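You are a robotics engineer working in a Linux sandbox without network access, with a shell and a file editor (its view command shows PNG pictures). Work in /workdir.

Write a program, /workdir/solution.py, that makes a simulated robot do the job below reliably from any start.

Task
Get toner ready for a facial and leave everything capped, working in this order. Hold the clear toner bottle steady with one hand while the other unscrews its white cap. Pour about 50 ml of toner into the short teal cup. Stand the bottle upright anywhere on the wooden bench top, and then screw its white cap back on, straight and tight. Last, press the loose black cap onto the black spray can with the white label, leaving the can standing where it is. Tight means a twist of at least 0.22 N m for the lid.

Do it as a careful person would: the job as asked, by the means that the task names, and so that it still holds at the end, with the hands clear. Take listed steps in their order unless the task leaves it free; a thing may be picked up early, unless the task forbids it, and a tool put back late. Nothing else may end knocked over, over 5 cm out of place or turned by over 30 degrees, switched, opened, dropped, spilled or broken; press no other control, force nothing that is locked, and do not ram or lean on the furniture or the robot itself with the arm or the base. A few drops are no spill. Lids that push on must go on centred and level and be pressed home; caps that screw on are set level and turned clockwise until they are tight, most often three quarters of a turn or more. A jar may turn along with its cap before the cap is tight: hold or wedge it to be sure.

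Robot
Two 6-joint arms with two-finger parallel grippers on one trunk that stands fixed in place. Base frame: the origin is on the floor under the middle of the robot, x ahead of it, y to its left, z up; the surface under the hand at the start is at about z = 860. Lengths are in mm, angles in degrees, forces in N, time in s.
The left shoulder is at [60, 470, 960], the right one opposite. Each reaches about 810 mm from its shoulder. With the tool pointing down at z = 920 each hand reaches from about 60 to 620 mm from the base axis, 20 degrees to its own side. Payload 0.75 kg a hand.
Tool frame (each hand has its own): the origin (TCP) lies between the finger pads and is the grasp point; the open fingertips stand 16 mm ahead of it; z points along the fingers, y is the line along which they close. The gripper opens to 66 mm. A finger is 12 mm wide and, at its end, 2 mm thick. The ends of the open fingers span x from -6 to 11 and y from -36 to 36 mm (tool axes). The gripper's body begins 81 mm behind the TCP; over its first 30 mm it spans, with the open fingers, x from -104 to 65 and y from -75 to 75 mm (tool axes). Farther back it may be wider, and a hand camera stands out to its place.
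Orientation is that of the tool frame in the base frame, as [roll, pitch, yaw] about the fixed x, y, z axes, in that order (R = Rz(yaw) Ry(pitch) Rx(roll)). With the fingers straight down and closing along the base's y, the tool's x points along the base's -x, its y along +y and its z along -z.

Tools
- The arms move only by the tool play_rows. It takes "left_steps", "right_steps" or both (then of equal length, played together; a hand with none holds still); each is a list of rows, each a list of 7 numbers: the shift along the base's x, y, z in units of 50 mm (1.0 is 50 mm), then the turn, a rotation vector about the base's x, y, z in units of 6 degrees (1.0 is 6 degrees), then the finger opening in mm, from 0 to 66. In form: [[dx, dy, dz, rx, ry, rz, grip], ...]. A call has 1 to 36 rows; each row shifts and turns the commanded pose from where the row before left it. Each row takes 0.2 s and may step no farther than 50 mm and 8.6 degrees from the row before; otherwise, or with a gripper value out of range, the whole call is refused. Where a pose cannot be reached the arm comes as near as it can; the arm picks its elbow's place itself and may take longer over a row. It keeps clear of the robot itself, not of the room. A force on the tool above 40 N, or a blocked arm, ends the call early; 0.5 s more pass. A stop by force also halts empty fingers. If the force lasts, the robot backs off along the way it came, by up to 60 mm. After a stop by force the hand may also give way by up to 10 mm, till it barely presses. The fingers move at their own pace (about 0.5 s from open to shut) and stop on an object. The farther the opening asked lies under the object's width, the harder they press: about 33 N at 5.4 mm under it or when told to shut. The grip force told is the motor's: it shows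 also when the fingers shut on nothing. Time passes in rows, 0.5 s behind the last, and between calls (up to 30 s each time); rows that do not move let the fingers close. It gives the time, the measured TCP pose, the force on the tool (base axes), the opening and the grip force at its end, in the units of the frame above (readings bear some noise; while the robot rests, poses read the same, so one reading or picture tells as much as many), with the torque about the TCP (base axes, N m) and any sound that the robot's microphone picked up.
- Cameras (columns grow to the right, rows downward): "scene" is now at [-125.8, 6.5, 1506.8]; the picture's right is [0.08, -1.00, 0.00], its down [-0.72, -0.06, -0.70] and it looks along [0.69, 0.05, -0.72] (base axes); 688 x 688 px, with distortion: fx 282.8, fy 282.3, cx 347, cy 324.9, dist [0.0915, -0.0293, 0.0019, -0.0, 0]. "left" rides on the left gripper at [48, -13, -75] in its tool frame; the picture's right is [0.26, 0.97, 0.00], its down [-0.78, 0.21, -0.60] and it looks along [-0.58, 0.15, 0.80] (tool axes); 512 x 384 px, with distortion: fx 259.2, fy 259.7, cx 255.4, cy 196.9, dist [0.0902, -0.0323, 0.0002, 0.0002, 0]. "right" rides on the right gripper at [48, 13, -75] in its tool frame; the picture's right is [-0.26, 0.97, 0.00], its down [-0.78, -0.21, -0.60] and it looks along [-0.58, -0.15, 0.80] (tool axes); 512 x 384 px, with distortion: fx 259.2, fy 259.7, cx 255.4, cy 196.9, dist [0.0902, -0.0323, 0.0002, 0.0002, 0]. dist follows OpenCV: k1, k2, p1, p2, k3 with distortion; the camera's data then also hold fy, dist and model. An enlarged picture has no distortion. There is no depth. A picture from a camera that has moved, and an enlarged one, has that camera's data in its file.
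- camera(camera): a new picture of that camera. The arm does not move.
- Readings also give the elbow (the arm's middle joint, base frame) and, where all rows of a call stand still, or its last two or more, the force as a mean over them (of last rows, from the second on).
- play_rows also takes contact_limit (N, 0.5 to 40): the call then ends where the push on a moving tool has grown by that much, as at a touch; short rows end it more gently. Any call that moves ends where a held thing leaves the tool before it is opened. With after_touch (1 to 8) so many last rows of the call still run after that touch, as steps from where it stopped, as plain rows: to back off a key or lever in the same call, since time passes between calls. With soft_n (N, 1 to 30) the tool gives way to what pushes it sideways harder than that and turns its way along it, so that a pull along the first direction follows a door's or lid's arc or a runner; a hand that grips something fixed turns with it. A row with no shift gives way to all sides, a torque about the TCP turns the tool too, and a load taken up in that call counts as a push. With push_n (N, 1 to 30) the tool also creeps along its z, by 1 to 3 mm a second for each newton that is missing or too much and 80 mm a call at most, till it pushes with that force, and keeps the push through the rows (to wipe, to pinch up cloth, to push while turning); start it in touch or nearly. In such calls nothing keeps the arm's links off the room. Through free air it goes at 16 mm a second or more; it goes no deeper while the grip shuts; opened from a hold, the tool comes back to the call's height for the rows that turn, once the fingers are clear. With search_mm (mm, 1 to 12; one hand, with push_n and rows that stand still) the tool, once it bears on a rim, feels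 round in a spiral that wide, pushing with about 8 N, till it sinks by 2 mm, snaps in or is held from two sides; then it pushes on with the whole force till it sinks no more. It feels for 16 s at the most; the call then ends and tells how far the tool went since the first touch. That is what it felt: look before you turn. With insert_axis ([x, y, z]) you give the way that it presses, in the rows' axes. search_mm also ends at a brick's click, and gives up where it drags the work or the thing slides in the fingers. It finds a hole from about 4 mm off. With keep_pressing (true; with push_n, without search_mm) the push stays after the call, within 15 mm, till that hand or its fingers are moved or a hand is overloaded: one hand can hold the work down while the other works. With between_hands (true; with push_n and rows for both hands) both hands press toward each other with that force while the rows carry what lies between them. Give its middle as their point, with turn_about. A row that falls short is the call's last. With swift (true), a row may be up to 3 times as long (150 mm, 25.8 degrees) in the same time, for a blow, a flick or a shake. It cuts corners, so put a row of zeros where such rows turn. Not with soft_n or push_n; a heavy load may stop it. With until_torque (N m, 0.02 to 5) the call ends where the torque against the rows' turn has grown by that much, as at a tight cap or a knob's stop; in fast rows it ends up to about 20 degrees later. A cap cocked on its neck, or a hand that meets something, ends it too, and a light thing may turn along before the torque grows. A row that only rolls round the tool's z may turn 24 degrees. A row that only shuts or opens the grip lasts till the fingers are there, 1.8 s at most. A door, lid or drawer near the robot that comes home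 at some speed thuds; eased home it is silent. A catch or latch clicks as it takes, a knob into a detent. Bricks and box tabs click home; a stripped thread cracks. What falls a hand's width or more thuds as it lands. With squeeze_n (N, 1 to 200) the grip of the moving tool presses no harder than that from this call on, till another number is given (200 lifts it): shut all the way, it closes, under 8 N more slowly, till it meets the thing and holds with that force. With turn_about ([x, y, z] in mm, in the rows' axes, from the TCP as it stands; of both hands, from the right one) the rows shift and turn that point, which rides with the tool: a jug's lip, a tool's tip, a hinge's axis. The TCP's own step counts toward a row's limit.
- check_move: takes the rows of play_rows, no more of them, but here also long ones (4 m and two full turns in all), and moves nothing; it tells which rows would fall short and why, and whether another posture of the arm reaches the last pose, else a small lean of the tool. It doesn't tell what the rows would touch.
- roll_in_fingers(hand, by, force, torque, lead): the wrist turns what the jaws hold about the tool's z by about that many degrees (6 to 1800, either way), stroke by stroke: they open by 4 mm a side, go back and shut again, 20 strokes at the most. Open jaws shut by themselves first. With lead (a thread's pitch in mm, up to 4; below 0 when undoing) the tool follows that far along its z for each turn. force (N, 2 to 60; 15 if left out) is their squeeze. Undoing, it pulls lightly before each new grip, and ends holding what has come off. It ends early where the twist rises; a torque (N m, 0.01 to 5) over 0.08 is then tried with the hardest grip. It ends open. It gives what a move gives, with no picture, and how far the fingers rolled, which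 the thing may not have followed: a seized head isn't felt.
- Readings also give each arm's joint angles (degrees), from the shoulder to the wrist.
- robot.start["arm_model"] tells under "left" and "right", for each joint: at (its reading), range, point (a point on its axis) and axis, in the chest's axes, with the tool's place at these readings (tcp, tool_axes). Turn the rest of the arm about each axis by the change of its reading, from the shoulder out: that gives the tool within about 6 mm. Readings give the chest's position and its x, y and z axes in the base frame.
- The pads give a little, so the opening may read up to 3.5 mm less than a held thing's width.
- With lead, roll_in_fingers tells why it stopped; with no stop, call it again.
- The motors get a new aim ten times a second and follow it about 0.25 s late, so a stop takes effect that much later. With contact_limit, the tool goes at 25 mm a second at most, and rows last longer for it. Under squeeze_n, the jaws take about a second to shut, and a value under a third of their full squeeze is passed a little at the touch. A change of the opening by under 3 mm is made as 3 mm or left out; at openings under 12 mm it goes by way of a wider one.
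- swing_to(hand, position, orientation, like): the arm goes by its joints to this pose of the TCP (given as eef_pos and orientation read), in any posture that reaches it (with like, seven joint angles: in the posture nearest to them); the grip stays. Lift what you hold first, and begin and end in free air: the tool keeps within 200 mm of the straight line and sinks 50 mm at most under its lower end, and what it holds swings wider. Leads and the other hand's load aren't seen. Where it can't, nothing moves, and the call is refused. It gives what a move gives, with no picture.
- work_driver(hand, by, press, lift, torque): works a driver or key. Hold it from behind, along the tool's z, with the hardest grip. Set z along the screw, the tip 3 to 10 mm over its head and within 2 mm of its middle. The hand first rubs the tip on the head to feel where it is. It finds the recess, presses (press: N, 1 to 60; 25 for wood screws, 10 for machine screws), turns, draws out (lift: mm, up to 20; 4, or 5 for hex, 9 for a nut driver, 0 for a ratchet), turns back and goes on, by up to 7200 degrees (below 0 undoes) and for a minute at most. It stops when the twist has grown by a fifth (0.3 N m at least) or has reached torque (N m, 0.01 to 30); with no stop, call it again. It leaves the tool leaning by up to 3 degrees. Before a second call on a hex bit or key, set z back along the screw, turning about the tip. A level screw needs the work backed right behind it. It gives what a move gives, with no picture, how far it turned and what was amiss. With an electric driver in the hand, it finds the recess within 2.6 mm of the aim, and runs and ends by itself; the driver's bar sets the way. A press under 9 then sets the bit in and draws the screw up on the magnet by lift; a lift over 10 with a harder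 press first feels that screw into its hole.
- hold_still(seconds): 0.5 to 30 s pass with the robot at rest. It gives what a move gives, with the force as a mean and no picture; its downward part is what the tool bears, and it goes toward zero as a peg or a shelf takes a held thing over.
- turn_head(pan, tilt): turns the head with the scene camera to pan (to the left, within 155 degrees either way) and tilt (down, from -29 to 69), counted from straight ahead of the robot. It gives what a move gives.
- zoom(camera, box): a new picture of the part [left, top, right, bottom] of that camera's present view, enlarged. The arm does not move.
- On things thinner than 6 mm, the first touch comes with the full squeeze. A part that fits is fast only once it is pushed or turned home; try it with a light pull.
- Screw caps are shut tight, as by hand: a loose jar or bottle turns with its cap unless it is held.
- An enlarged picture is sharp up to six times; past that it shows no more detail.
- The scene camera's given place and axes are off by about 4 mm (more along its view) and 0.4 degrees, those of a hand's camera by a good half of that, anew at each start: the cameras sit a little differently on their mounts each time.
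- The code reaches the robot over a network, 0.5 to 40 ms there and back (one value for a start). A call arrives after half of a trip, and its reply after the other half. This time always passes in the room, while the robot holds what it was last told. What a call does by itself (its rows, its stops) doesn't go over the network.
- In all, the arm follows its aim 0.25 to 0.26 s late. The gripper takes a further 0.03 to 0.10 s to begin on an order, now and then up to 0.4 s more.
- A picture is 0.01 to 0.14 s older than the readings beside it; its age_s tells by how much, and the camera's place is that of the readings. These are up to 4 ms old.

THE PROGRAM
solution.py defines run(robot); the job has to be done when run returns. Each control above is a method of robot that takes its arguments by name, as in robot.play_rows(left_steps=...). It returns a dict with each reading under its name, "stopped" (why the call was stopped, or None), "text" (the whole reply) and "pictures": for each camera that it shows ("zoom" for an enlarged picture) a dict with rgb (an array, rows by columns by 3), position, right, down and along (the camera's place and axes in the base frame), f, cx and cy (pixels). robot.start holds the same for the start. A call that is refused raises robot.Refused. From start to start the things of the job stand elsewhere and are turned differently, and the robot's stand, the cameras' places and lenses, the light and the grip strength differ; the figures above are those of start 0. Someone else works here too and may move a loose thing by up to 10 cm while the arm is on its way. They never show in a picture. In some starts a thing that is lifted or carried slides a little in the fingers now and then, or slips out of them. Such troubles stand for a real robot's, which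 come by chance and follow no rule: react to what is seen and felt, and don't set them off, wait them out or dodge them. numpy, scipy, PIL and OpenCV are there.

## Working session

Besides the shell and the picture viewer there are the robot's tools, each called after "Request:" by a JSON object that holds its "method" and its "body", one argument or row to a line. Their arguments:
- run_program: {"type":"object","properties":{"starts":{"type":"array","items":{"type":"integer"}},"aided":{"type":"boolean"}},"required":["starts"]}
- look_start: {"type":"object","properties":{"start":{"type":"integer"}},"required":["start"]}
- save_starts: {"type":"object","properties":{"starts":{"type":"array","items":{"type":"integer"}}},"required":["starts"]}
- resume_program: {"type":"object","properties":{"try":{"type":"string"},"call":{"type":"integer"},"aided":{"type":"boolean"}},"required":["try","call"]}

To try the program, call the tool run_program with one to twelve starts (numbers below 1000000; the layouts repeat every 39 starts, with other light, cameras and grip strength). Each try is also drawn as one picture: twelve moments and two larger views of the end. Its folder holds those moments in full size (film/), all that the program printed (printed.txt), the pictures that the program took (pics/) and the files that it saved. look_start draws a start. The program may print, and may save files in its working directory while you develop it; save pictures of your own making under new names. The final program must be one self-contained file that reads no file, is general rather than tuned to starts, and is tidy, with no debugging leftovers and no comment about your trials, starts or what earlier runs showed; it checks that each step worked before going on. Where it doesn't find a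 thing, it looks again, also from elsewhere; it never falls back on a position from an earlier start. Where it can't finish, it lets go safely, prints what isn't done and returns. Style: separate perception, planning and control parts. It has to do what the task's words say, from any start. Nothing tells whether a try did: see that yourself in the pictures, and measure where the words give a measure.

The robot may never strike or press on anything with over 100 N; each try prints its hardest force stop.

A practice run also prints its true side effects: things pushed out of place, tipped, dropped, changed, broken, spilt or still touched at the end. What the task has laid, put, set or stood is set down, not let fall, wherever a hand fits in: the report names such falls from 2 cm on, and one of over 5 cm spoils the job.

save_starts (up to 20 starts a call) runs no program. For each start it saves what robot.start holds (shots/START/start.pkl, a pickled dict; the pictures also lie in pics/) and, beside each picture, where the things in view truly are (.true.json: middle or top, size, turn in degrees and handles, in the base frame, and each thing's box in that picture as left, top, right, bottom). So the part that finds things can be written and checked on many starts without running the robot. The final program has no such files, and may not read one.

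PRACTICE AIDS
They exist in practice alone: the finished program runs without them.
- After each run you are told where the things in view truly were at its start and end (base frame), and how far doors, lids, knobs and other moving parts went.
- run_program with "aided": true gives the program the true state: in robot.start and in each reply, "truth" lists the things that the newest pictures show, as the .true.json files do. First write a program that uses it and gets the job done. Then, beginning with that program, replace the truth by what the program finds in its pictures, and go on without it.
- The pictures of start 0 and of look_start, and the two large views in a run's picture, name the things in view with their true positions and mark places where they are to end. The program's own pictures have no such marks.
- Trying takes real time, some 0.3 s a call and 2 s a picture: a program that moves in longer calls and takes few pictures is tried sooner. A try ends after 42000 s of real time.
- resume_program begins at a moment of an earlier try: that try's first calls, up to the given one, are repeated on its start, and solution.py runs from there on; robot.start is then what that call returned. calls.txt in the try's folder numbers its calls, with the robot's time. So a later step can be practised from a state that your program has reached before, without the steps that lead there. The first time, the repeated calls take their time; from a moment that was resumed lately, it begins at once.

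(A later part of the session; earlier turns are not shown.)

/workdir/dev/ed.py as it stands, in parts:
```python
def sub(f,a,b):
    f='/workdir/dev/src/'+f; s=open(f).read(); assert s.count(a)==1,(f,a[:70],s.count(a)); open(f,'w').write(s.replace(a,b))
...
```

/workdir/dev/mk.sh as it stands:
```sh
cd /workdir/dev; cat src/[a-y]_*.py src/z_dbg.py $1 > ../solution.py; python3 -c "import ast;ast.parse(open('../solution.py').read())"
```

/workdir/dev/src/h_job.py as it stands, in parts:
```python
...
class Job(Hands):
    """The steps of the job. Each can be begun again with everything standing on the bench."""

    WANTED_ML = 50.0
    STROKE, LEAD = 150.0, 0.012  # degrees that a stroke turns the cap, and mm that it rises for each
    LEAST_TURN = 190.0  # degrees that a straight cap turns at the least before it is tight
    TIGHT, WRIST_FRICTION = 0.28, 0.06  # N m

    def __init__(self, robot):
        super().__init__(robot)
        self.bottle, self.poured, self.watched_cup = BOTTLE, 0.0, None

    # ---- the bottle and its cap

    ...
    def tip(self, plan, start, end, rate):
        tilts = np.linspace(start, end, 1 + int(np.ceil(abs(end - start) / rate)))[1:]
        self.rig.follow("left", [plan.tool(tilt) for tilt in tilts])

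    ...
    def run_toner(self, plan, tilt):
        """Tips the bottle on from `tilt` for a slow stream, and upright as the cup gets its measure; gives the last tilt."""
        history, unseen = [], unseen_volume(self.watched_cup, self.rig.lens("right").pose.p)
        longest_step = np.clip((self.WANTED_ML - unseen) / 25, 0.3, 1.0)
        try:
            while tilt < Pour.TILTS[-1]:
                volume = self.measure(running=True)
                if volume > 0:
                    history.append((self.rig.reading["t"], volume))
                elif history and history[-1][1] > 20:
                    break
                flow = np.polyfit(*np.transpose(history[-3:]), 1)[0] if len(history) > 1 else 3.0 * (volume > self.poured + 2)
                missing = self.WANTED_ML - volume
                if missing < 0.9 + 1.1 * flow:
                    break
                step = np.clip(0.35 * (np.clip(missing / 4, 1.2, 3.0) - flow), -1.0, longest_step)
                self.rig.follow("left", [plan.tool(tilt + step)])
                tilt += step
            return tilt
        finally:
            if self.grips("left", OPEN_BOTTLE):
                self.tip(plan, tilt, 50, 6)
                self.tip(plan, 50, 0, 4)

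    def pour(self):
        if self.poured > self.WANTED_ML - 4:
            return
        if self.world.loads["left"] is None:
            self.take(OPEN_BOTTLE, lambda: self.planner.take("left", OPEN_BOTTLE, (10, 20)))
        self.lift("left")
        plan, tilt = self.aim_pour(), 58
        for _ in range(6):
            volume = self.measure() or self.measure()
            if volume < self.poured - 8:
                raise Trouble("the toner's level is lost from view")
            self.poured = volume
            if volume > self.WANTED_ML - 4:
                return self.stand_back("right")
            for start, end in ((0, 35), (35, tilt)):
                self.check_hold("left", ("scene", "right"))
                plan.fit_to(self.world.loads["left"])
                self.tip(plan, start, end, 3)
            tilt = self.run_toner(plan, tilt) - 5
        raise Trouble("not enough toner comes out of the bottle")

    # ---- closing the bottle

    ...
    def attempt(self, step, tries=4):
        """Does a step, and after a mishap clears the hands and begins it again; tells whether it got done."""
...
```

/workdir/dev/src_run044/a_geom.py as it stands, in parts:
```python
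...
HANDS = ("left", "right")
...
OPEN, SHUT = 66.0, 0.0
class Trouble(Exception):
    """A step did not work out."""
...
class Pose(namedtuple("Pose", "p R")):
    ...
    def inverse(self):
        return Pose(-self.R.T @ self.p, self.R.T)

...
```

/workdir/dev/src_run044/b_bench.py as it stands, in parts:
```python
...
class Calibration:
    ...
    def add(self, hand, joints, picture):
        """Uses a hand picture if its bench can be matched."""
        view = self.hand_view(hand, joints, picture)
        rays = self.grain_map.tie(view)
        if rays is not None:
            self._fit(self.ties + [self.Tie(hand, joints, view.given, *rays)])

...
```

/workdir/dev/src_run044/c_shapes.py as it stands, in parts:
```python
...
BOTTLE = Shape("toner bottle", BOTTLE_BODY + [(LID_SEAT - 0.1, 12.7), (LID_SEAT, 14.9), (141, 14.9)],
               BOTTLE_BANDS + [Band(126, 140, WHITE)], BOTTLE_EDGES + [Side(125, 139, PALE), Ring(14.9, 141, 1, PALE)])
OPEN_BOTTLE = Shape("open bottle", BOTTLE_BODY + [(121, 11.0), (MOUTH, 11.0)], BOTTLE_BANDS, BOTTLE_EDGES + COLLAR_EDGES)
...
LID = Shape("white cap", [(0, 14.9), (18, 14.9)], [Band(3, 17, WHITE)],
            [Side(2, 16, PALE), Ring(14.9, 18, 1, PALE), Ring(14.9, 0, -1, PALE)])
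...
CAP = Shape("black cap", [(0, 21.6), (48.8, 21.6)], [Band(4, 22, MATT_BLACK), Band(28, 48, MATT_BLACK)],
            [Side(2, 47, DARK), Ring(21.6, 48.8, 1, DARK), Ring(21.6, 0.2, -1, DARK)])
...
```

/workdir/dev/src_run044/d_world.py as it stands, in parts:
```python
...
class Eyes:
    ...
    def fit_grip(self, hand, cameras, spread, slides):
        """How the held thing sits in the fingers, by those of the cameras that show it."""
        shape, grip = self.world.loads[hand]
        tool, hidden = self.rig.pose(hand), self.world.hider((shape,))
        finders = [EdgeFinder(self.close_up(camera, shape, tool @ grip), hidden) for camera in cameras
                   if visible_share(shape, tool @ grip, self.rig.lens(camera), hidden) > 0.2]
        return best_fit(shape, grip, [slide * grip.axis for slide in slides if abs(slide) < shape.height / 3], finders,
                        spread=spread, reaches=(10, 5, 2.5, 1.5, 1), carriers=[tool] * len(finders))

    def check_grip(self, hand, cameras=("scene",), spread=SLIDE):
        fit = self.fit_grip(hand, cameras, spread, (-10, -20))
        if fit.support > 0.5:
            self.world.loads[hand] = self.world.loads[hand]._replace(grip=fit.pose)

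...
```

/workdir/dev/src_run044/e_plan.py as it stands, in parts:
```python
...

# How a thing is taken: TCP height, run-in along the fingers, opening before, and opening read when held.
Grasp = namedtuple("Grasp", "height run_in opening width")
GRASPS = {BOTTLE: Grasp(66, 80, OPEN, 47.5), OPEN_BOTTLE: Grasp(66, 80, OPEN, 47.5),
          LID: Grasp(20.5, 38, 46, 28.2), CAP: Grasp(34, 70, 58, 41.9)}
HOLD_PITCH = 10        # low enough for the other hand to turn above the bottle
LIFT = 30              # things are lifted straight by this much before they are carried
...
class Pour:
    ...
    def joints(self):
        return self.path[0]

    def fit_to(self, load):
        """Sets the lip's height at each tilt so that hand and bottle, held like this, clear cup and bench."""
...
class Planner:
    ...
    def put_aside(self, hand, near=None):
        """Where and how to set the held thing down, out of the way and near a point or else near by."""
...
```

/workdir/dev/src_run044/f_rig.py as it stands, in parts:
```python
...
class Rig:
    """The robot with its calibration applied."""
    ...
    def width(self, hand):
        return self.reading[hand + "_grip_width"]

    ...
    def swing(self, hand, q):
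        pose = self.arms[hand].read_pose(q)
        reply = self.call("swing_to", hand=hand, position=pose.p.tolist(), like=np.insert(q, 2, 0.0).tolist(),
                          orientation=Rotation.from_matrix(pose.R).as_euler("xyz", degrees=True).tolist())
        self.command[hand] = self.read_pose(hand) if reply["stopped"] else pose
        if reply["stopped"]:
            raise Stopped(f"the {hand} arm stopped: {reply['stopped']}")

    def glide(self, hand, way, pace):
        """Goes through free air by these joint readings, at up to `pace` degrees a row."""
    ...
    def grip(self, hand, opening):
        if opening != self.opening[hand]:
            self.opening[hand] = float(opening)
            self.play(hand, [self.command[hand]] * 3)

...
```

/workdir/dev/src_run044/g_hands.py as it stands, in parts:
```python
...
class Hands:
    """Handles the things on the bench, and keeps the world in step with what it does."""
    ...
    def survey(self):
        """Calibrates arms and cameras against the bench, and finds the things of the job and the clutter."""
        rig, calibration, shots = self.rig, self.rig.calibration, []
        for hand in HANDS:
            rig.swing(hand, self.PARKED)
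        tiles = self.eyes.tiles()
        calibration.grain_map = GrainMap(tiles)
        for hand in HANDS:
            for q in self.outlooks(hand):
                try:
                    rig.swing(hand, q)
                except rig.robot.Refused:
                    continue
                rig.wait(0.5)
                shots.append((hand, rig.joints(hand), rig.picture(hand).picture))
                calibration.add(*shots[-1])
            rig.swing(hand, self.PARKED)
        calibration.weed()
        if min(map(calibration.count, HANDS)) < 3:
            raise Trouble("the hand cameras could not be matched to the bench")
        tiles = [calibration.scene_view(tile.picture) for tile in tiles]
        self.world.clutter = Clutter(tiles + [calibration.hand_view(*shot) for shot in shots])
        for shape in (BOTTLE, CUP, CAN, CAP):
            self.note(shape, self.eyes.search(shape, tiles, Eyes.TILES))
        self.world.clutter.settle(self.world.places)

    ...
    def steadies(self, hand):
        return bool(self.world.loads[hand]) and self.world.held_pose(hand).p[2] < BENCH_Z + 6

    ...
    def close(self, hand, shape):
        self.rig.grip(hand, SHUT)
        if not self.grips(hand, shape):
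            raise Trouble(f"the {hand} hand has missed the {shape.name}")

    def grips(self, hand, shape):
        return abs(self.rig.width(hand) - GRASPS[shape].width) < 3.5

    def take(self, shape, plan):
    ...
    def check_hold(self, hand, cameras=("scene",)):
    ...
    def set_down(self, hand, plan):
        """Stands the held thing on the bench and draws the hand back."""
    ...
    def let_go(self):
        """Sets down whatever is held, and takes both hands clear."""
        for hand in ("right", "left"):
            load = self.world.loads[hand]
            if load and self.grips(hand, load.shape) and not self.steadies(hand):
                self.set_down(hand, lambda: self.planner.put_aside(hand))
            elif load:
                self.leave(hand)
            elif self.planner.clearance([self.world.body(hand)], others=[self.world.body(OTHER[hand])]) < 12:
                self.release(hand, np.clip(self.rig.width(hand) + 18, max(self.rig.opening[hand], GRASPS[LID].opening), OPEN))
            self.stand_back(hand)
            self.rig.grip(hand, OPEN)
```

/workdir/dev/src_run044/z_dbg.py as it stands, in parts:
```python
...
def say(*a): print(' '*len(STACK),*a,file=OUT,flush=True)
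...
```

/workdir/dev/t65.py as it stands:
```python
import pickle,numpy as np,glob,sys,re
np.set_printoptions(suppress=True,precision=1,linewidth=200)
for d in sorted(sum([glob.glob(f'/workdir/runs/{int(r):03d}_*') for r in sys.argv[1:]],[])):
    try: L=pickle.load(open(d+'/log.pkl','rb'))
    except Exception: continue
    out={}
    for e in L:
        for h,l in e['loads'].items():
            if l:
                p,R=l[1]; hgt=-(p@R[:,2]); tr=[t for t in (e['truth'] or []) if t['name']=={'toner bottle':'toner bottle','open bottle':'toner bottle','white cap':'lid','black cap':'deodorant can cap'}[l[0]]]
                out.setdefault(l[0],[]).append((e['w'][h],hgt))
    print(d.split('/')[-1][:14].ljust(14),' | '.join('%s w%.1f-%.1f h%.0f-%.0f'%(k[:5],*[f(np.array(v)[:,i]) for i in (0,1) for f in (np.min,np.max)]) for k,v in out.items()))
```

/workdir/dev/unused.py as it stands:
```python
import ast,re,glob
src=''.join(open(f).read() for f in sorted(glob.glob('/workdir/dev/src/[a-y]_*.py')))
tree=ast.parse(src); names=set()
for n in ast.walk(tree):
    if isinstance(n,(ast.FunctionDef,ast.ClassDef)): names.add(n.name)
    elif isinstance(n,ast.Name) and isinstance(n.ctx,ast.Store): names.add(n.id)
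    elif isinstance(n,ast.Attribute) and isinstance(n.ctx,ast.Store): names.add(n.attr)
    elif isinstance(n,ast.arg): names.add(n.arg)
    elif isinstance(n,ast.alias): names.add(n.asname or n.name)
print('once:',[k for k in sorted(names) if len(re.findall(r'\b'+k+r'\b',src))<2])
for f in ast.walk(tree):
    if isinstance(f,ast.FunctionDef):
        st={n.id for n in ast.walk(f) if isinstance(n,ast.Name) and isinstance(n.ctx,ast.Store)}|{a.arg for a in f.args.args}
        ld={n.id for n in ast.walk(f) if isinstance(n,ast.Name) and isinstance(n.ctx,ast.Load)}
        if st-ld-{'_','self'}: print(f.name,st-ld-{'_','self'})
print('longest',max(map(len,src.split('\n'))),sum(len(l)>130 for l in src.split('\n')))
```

```bash
cd /workdir/dev; python3 - <<'EOF'
from ed import *
sub('e_plan.py','''# How a thing is taken: TCP height, run-in along the fingers, opening before, and opening read when held.
Grasp = namedtuple("Grasp", "height run_in opening width")
GRASPS = {BOTTLE: Grasp(66, 80, OPEN, 47.5), OPEN_BOTTLE: Grasp(66, 80, OPEN, 47.5),
          LID: Grasp(20.5, 38, 46, 28.2), CAP: Grasp(34, 70, 58, 41.9)}
''','''# How a thing is taken: TCP height, run-in along the fingers, opening before, opening read when held,
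# and the least opening at which it is still in the fingers (a bottle may slide down to its neck).
Grasp = namedtuple("Grasp", "height run_in opening width narrowest")
GRASPS = {BOTTLE: Grasp(66, 80, OPEN, 47.5, 17), OPEN_BOTTLE: Grasp(66, 80, OPEN, 47.5, 17),
          LID: Grasp(20.5, 38, 46, 28.2, 24), CAP: Grasp(34, 70, 58, 41.9, 30)}
''')
sub('d_world.py','if abs(slide) < shape.height / 3]','if abs(slide) < 0.4 * shape.height]')
sub('d_world.py','fit = self.fit_grip(hand, cameras, spread, (-10, -20))','fit = self.fit_grip(hand, cameras, spread, (-11, -22, -33, -44, -55))')
sub('g_hands.py','''        if not self.grips(hand, shape):
            raise Trouble(f"the {hand} hand has missed the {shape.name}")

    def grips(self, hand, shape):
        return abs(self.rig.width(hand) - GRASPS[shape].width) < 3.5
''','''        if abs(self.rig.width(hand) - GRASPS[shape].width) > 4:
            raise Trouble(f"the {hand} hand has missed the {shape.name}")

    def holds(self, hand):
        load = self.world.loads[hand]
        return bool(load) and self.rig.width(hand) > GRASPS[load.shape].narrowest

    def carries(self, hand):
        """Whether a hand bears its load: it has neither lost it nor let it slide down onto the bench."""
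        if self.holds(hand) and not self.steadies(hand):
            self.check_hold(hand)
        return self.holds(hand) and not self.steadies(hand)
''')
sub('g_hands.py','''        if not self.grips(hand, shape):
            raise Trouble(f"the {shape.name} has left''','''        if not self.holds(hand):
            raise Trouble(f"the {shape.name} has left''')
sub('g_hands.py','''        for hand in ("right", "left"):
            load = self.world.loads[hand]
            if load and self.grips(hand, load.shape) and not self.steadies(hand):
                self.set_down(hand, lambda: self.planner.put_aside(hand))
            elif load:
''','''        if self.world.clutter is None:  # until the survey is through, the hands stay high above the bench
            return
        for hand in ("right", "left"):
            if self.carries(hand):
                self.set_down(hand, lambda: self.planner.put_aside(hand))
            elif self.world.loads[hand]:
''')
sub('g_hands.py','''                calibration.add(*shots[-1])
            rig.swing(hand, self.PARKED)
''','''                calibration.add(*shots[-1])
            rig.glide(hand, [self.PARKED], 6.0)
''')
sub('h_job.py','if self.grips("left", OPEN_BOTTLE):','if self.holds("left"):')
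sub('h_job.py','''            for start, end in ((0, 35), (35, tilt)):
                self.check_hold("left", ("scene", "right"))
                plan.fit_to(self.world.loads["left"])
                self.tip(plan, start, end, 3)
''','''            for start, end in ((0, 35), (35, tilt)):
                self.check_hold("left", ("scene", "right"))
                load = self.world.loads["left"]
                if start == 0 and load.grip.inverse().p[2] > self.HIGHEST_HOLD:
                    raise Trouble("the bottle has slid too far to pour from")
                plan.fit_to(load)
                self.tip(plan, start, end, 3)
''')
sub('h_job.py','''    WANTED_ML = 50.0
''','''    WANTED_ML = 50.0
    HIGHEST_HOLD = 100.0  # on the bottle; above this the fingers are on its sloping shoulder
''')
EOF
grep -n "grips" src/*.py; python3 unused.py
```

```text
once: ['__matmul__']
longest 138 8
```

```bash
cd /workdir/dev; cat > e27.py <<'EOF'
_sw=Rig.swing
def swing(self,hand,q):
    """Test: the swing back from the last outlook is refused."""
    if J[0].world.clutter is None and self.joints(hand)[4]<0 and np.allclose(q,Hands.PARKED):
        say('FAKE refusal',hand); raise self.robot.Refused('fake')
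    _sw(self,hand,q)
Rig.swing=swing
_lg=Job.let_go
Job.HIGHEST_HOLD=50.0
def let_go(self):
    Job.HIGHEST_HOLD=100.0; _lg(self)
Job.let_go=let_go
def _do(self):
    Job.HIGHEST_HOLD=50.0
    for step in (self.survey,self.uncap,self.pour):
        ok=self.attempt(step); say('PEEK',ok,[self.rig.joints(h) for h in HANDS])
        if not ok: break
    print('poured',self.poured,ok); self.let_go()
Job.do=_do
EOF
sh mk.sh e27.py
```

```text
(no output)
```

Request:
{"method": "run_program", "body": {
  "starts": [5,3,14,21],
  "aided": true
}}

```text
start 5: the program ran to its end; ended at 384 s after 334 calls; force stops 0; side effects: none; picture: runs/046_start5/film.png
truly, at the start (base frame, mm): toner bottle middle [446.0, 130.0, 929.0], turned 93.0 degrees; mixing cup middle [354.0, 326.0, 895.0], turned -41.0 degrees; deodorant can middle [436.0, 17.0, 921.0], turned -104.0 degrees; lid middle [446.0, 130.0, 992.0], turned 93.0 degrees; deodorant can cap middle [380.0, -150.0, 884.0], turned -90.0 degrees; measuring jug middle [596.0, 173.0, 920.0], turned -80.0 degrees; rinsing beaker middle [610.0, 30.0, 910.0], turned -90.0 degrees; wax spatula middle [600.0, -115.0, 861.0], turned -94.0 degrees; battery middle [650.0, 219.0, 885.0], turned -90.0 degrees; battery middle [650.0, 251.0, 885.0], turned -90.0 degrees
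truly, at the end (base frame, mm): toner bottle middle [531.0, 384.0, 929.0], turned 58.0 degrees; mixing cup middle [354.0, 326.0, 895.0], turned -41.0 degrees; deodorant can middle [436.0, 17.0, 921.0], turned -104.0 degrees; lid middle [314.0, -274.0, 869.0], turned 11.0 degrees; cleaning sponge middle [545.0, -680.0, 877.0]
truly, parts that move: battery tester bay spring contact slides from 0 (shut) to 3 (open) mm: -0 at the start, -0 to -0 on the way, -0 at the end; battery tester switch turns from -7 (shut) to 7 (open) degrees: -7 at the start, -7 to -7 on the way, -7 at the end; electric toothbrush button slides from 0 (shut) to 3 (open) mm: -0 at the start, -0 to -0 on the way, -0 at the end; right bench top drawer slides from 0 (shut) to 343 (open) mm: 0 at the start, 0 to 0 on the way, 0 at the end; wax warmer dial turns from 0 (shut) to 180 (open) degrees: 0 at the start, 0 to 0 on the way, 0 at the end; right bench second drawer slides from 0 (shut) to 343 (open) mm: 0 at the start, 0 to 0 on the way, 0 at the end; left bench top drawer slides from 0 (shut) to 343 (open) mm: 0 at the start, 0 to 0 on the way, 0 at the end; battery charger switch turns from -7 (shut) to 7 (open) degrees: -7 at the start, -7 to -7 on the way, -7 at the end
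pour: the bottle has slid too far to pour from
poured 48.31691175171817 True

start 3: the program ran to its end; ended at 363 s after 329 calls; force stops 0; side effects: none; picture: runs/046_start3/film.png
truly, at the start (base frame, mm): toner bottle middle [382.0, 18.0, 929.0], turned 23.0 degrees; mixing cup middle [545.0, 415.0, 895.0], turned -74.0 degrees; care bench top top [660.0, 120.0, 860.0], turned -90.0 degrees; deodorant can middle [456.0, -57.0, 921.0], turned 162.0 degrees; lid middle [382.0, 18.0, 992.0], turned 23.0 degrees; deodorant can cap middle [380.0, -150.0, 884.0], turned -90.0 degrees; measuring jug middle [596.0, 173.0, 920.0], turned -80.0 degrees; rinsing beaker middle [610.0, 30.0, 910.0], turned -90.0 degrees; wax spatula middle [600.0, -115.0, 861.0], turned -94.0 degrees; battery middle [650.0, 219.0, 885.0], turned -90.0 degrees; battery middle [650.0, 251.0, 885.0], turned -90.0 degrees; battery middle [650.0, 283.0, 885.0], turned -90.0 degrees; battery middle [650.0, 315.0, 885.0], turned -90.0 degrees
truly, at the end (base frame, mm): toner bottle middle [409.0, 341.0, 929.0], turned 58.0 degrees; mixing cup middle [545.0, 415.0, 895.0], turned -74.0 degrees; deodorant can middle [456.0, -57.0, 921.0], turned 162.0 degrees; lid middle [311.0, -260.0, 869.0], turned 15.0 degrees; cleaning sponge middle [545.0, -680.0, 877.0]
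truly, parts that move: battery tester bay spring contact slides from 0 (shut) to 3 (open) mm: -0 at the start, -0 to -0 on the way, -0 at the end; battery tester switch turns from -7 (shut) to 7 (open) degrees: -7 at the start, -7 to -7 on the way, -7 at the end; wax warmer dial turns from 0 (shut) to 180 (open) degrees: 0 at the start, 0 to 0 on the way, 0 at the end; electric toothbrush button slides from 0 (shut) to 3 (open) mm: -0 at the start, -0 to -0 on the way, -0 at the end; right bench top drawer slides from 0 (shut) to 343 (open) mm: 0 at the start, 0 to 0 on the way, 0 at the end; right bench second drawer slides from 0 (shut) to 343 (open) mm: 0 at the start, 0 to 0 on the way, 0 at the end; ultraviolet steriliser start button slides from 0 (shut) to 3 (open) mm: -0 at the start, -0 to -0 on the way, -0 at the end; left bench top drawer slides from 0 (shut) to 343 (open) mm: 0 at the start, 0 to 0 on the way, 0 at the end
pour: the bottle has slid too far to pour from
poured 48.84099989807358 True

start 14: the program ran to its end; ended at 355 s after 350 calls; force stops 0; side effects: none; picture: runs/046_start14/film.png
truly, at the start (base frame, mm): toner bottle middle [470.0, 48.0, 929.0], turned -4.0 degrees; mixing cup middle [512.0, 272.0, 895.0], turned 87.0 degrees; care bench top top [710.0, 170.0, 860.0], turned -90.0 degrees; deodorant can middle [561.0, 27.0, 921.0], turned -51.0 degrees; lid middle [470.0, 48.0, 992.0], turned -4.0 degrees; deodorant can cap middle [430.0, -100.0, 884.0], turned -90.0 degrees; measuring jug middle [646.0, 223.0, 920.0], turned -80.0 degrees
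truly, at the end (base frame, mm): toner bottle middle [602.0, 375.0, 929.0], turned 12.0 degrees; mixing cup middle [512.0, 272.0, 895.0], turned 87.0 degrees; deodorant can middle [561.0, 27.0, 921.0], turned -51.0 degrees
truly, parts that move: battery tester switch turns from -7 (shut) to 7 (open) degrees: -7 at the start, -7 to -7 on the way, -7 at the end; battery tester bay spring contact slides from 0 (shut) to 3 (open) mm: -0 at the start, -0 to -0 on the way, -0 at the end; right bench top drawer slides from 0 (shut) to 343 (open) mm: 0 at the start, 0 to 0 on the way, 0 at the end; wax warmer dial turns from 0 (shut) to 180 (open) degrees: 0 at the start, 0 to 0 on the way, 0 at the end; right bench second drawer slides from 0 (shut) to 343 (open) mm: 0 at the start, 0 to 0 on the way, 0 at the end; electric toothbrush button slides from 0 (shut) to 3 (open) mm: -0 at the start, -0 to -0 on the way, -0 at the end; battery charger switch turns from -7 (shut) to 7 (open) degrees: -7 at the start, -7 to -7 on the way, -7 at the end; ultraviolet steriliser start button slides from 0 (shut) to 3 (open) mm: -0 at the start, -0 to -0 on the way, -0 at the end
pour: the bottle has slid too far to pour from
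poured 49.62842562047254 True

start 21: the program ran to its end; ended at 411 s after 361 calls; force stops 0; side effects: none; picture: runs/046_start21/film.png
truly, at the start (base frame, mm): toner bottle middle [325.0, 266.0, 929.0], turned -81.0 degrees; mixing cup middle [312.0, 416.0, 895.0], turned 73.0 degrees; care bench top top [660.0, 220.0, 860.0], turned -90.0 degrees; deodorant can middle [470.0, 92.0, 921.0], turned 69.0 degrees; lid middle [325.0, 266.0, 992.0], turned -81.0 degrees; measuring jug middle [596.0, 273.0, 920.0], turned -80.0 degrees; cleaning sponge middle [545.0, -580.0, 877.0]; battery middle [650.0, 383.0, 885.0], turned -90.0 degrees; battery middle [650.0, 351.0, 885.0], turned -90.0 degrees; battery middle [650.0, 415.0, 885.0], turned -90.0 degrees; battery middle [650.0, 319.0, 885.0], turned -90.0 degrees; battery tester switch middle [662.0, 482.0, 884.0], turned to -7.0 degrees (shut -7.0, open 7.0); rinsing beaker middle [610.0, 130.0, 910.0], turned -90.0 degrees; right bench top drawer middle [438.0, -430.0, 736.0], slid to 0.0 (shut 0.0, open 343.0)
truly, at the end (base frame, mm): toner bottle middle [437.0, 234.0, 929.0], turned -2.0 degrees; mixing cup middle [312.0, 416.0, 895.0], turned 73.0 degrees; care bench top top [660.0, 220.0, 860.0], turned -90.0 degrees; deodorant can middle [470.0, 92.0, 921.0], turned 69.0 degrees; lid middle [351.0, -325.0, 869.0], turned -123.0 degrees; cleaning sponge middle [545.0, -580.0, 877.0]
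truly, parts that move: battery tester switch turns from -7 (shut) to 7 (open) degrees: -7 at the start, -7 to -7 on the way, -7 at the end; right bench top drawer slides from 0 (shut) to 343 (open) mm: 0 at the start, 0 to 0 on the way, 0 at the end; battery tester bay spring contact slides from 0 (shut) to 3 (open) mm: -0 at the start, -0 to -0 on the way, -0 at the end; wax warmer dial turns from 0 (shut) to 180 (open) degrees: 0 at the start, 0 to 0 on the way, 0 at the end; right bench second drawer slides from 0 (shut) to 343 (open) mm: 0 at the start, 0 to 0 on the way, 0 at the end; left bench top drawer slides from 0 (shut) to 343 (open) mm: 0 at the start, 0 to 0 on the way, 0 at the end; electric toothbrush button slides from 0 (shut) to 3 (open) mm: -0 at the start, -0 to -0 on the way, -0 at the end; battery charger switch turns from -7 (shut) to 7 (open) degrees: -7 at the start, -7 to -7 on the way, -7 at the end
pour: the bottle has slid too far to pour from
poured 50.41740490724842 True
```

```bash
cd /workdir/dev; grep -h "FAKE\|PEEK\|!" ../runs/046_*/dbg.txt | sed 's/  */ /g' | cut -c1-170 | head -24; python3 t65.py 46 | cut -c1-140; grep -h "check_grip(left" ../runs/046_start3/dbg.txt | sed 's/  */ /g' | cut -c1-130
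```

```text
 PEEK True [array([-28.6, -29.4, 99.7, 0. , 108.8, -28.3]), array([-27.7, -28.8, 100. , 0. , 108.7, -28.2])]
 PEEK True [array([ 63.5, 33. , 104.1, 1. , -38.4, -0.5]), array([-27.7, -28.8, 100.3, -0.3, 108.6, -27.6])]
 PEEK True [array([ 5.2, 15.6, 130.4, -23.5, -50.2, 12.3]), array([-27.5, -28.4, 99.1, 0. , 109.3, -27.5])]
 PEEK True [array([-28.1, -29.3, 99.6, -0.2, 109.1, -28.1]), array([-27.8, -28.9, 99.9, 0. , 109.1, -28.1])]
 PEEK True [array([ 76. , 48.6, 71.8, 51.4, -30. , -35.6]), array([-27.8, -29.3, 100.7, 0. , 108.2, -27.8])]
 PEEK True [array([-41.7, -1.1, 145.6, -92.6, -71.7, 42.5]), array([-27.9, -29.3, 100.6, 0. , 108.3, -27.6])]
 FAKE refusal right
 PEEK True [array([-28.2, -29.5, 99.5, -0.1, 109.2, -28.3]), array([-28.1, -29.1, 99.9, 0.1, 109. , -27.8])]
 PEEK True [array([ 64.1, 29.7, 111.1, 1.8, -39.8, 1.2]), array([-27.9, -28.9, 100.1, -0.1, 108.7, -28.1])]
 PEEK True [array([ -6.9, 8.4, 131.4, -3. , -29.8, 5.4]), array([-27.9, -29. , 100.4, -0.1, 108.2, -28.3])]
 FAKE refusal right
 PEEK True [array([-28.1, -29.2, 99.3, -0.1, 109.2, -28.1]), array([-28.2, -29. , 99.9, -0.1, 109. , -27.9])]
 PEEK True [array([ 67.6, 33.3, 103.6, -1.9, -34.9, 3.8]), array([-28. , -29. , 99.9, -0.2, 108.9, -28.2])]
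 PEEK True [array([ -7.7, -8.9, 155. , -51.5, -42.5, 31.4]), array([-28.2, -29. , 100.1, -0.1, 108.9, -28.1])]
046_start14    toner w47.4-47.7 h64-67 | open  w47.4-47.7 h62-70 | white w28.5-28.5 h20-21
046_start21    toner w46.2-48.2 h65-94 | open  w45.8-47.3 h66-68 | white w28.2-28.2 h18-20
046_start3     toner w47.2-47.6 h64-66 | open  w47.3-47.6 h64-69 | white w27.8-27.8 h17-20
046_start5     toner w46.5-47.6 h67-68 | open  w45.8-47.2 h67-68 | white w28.0-28.0 h16-20
 L36 check_grip(left,(scene)) -> None grip[64.4 -0.2 10.8] tilt0.3 mid[378.7 18.3 95.2] true[380. 17. 95.] 
 L39 check_grip(left,(scene)) -> None grip[65.6 -0.6 10.9] tilt0.4 mid[309.4 -58.4 95.8] true[310. -60. 96.] 
 L56 check_grip(left,(scene)) -> None grip[63.7 -0.5 12.4] tilt0.8 mid[308.5 -60.3 94.2] true[308. -62. 95.] 
 L67 check_grip(left,(scene,right)) -> None grip[64.6 -1.4 16.6] tilt2.9 mid[539.7 513.4 88. ] true[538. 513. 90.] 
 L68 check_grip(left,(scene)) -> None grip[64.8 -1.6 16.7] tilt2.6 mid[539.7 513.5 86.5] true[538. 513. 89.] 
 L71 check_grip(left,(scene)) -> None grip[64.7 -1.2 16.7] tilt0.5 mid[429.6 339.8 100.2] true[428. 339. 101.] 
 L78 check_grip(left,(scene)) -> None grip[63.3 -0.2 22.9] tilt0.1 mid[431. 339.2 96.1] true[430. 339. 97.] 
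 L88 check_grip(left,(scene,right)) -> None grip[64.4 -0.3 22.3] tilt0.5 mid[538.3 512. 88.3] true[537. 512. 90.] 
 L89 check_grip(left,(scene,right)) -> None grip[64.8 -0.4 22.7] tilt34.6 mid[541.4 470.9 113.6] true[541. 470. 115.] 
 L139 check_grip(left,(scene)) -> None grip[63.5 -0.3 22.4] tilt0.3 mid[540.5 512.2 93.7] true[540. 512. 94.] 
 L142 check_grip(left,(scene)) -> None grip[63.4 -1. 22.7] tilt0.7 mid[410.6 338.5 99.3] true[410. 338. 100.] 
```

```bash
cd /workdir/dev; rm -rf src_run047; cp -r src src_run047; sh mk.sh e0.py
```

```text
(no output)
```

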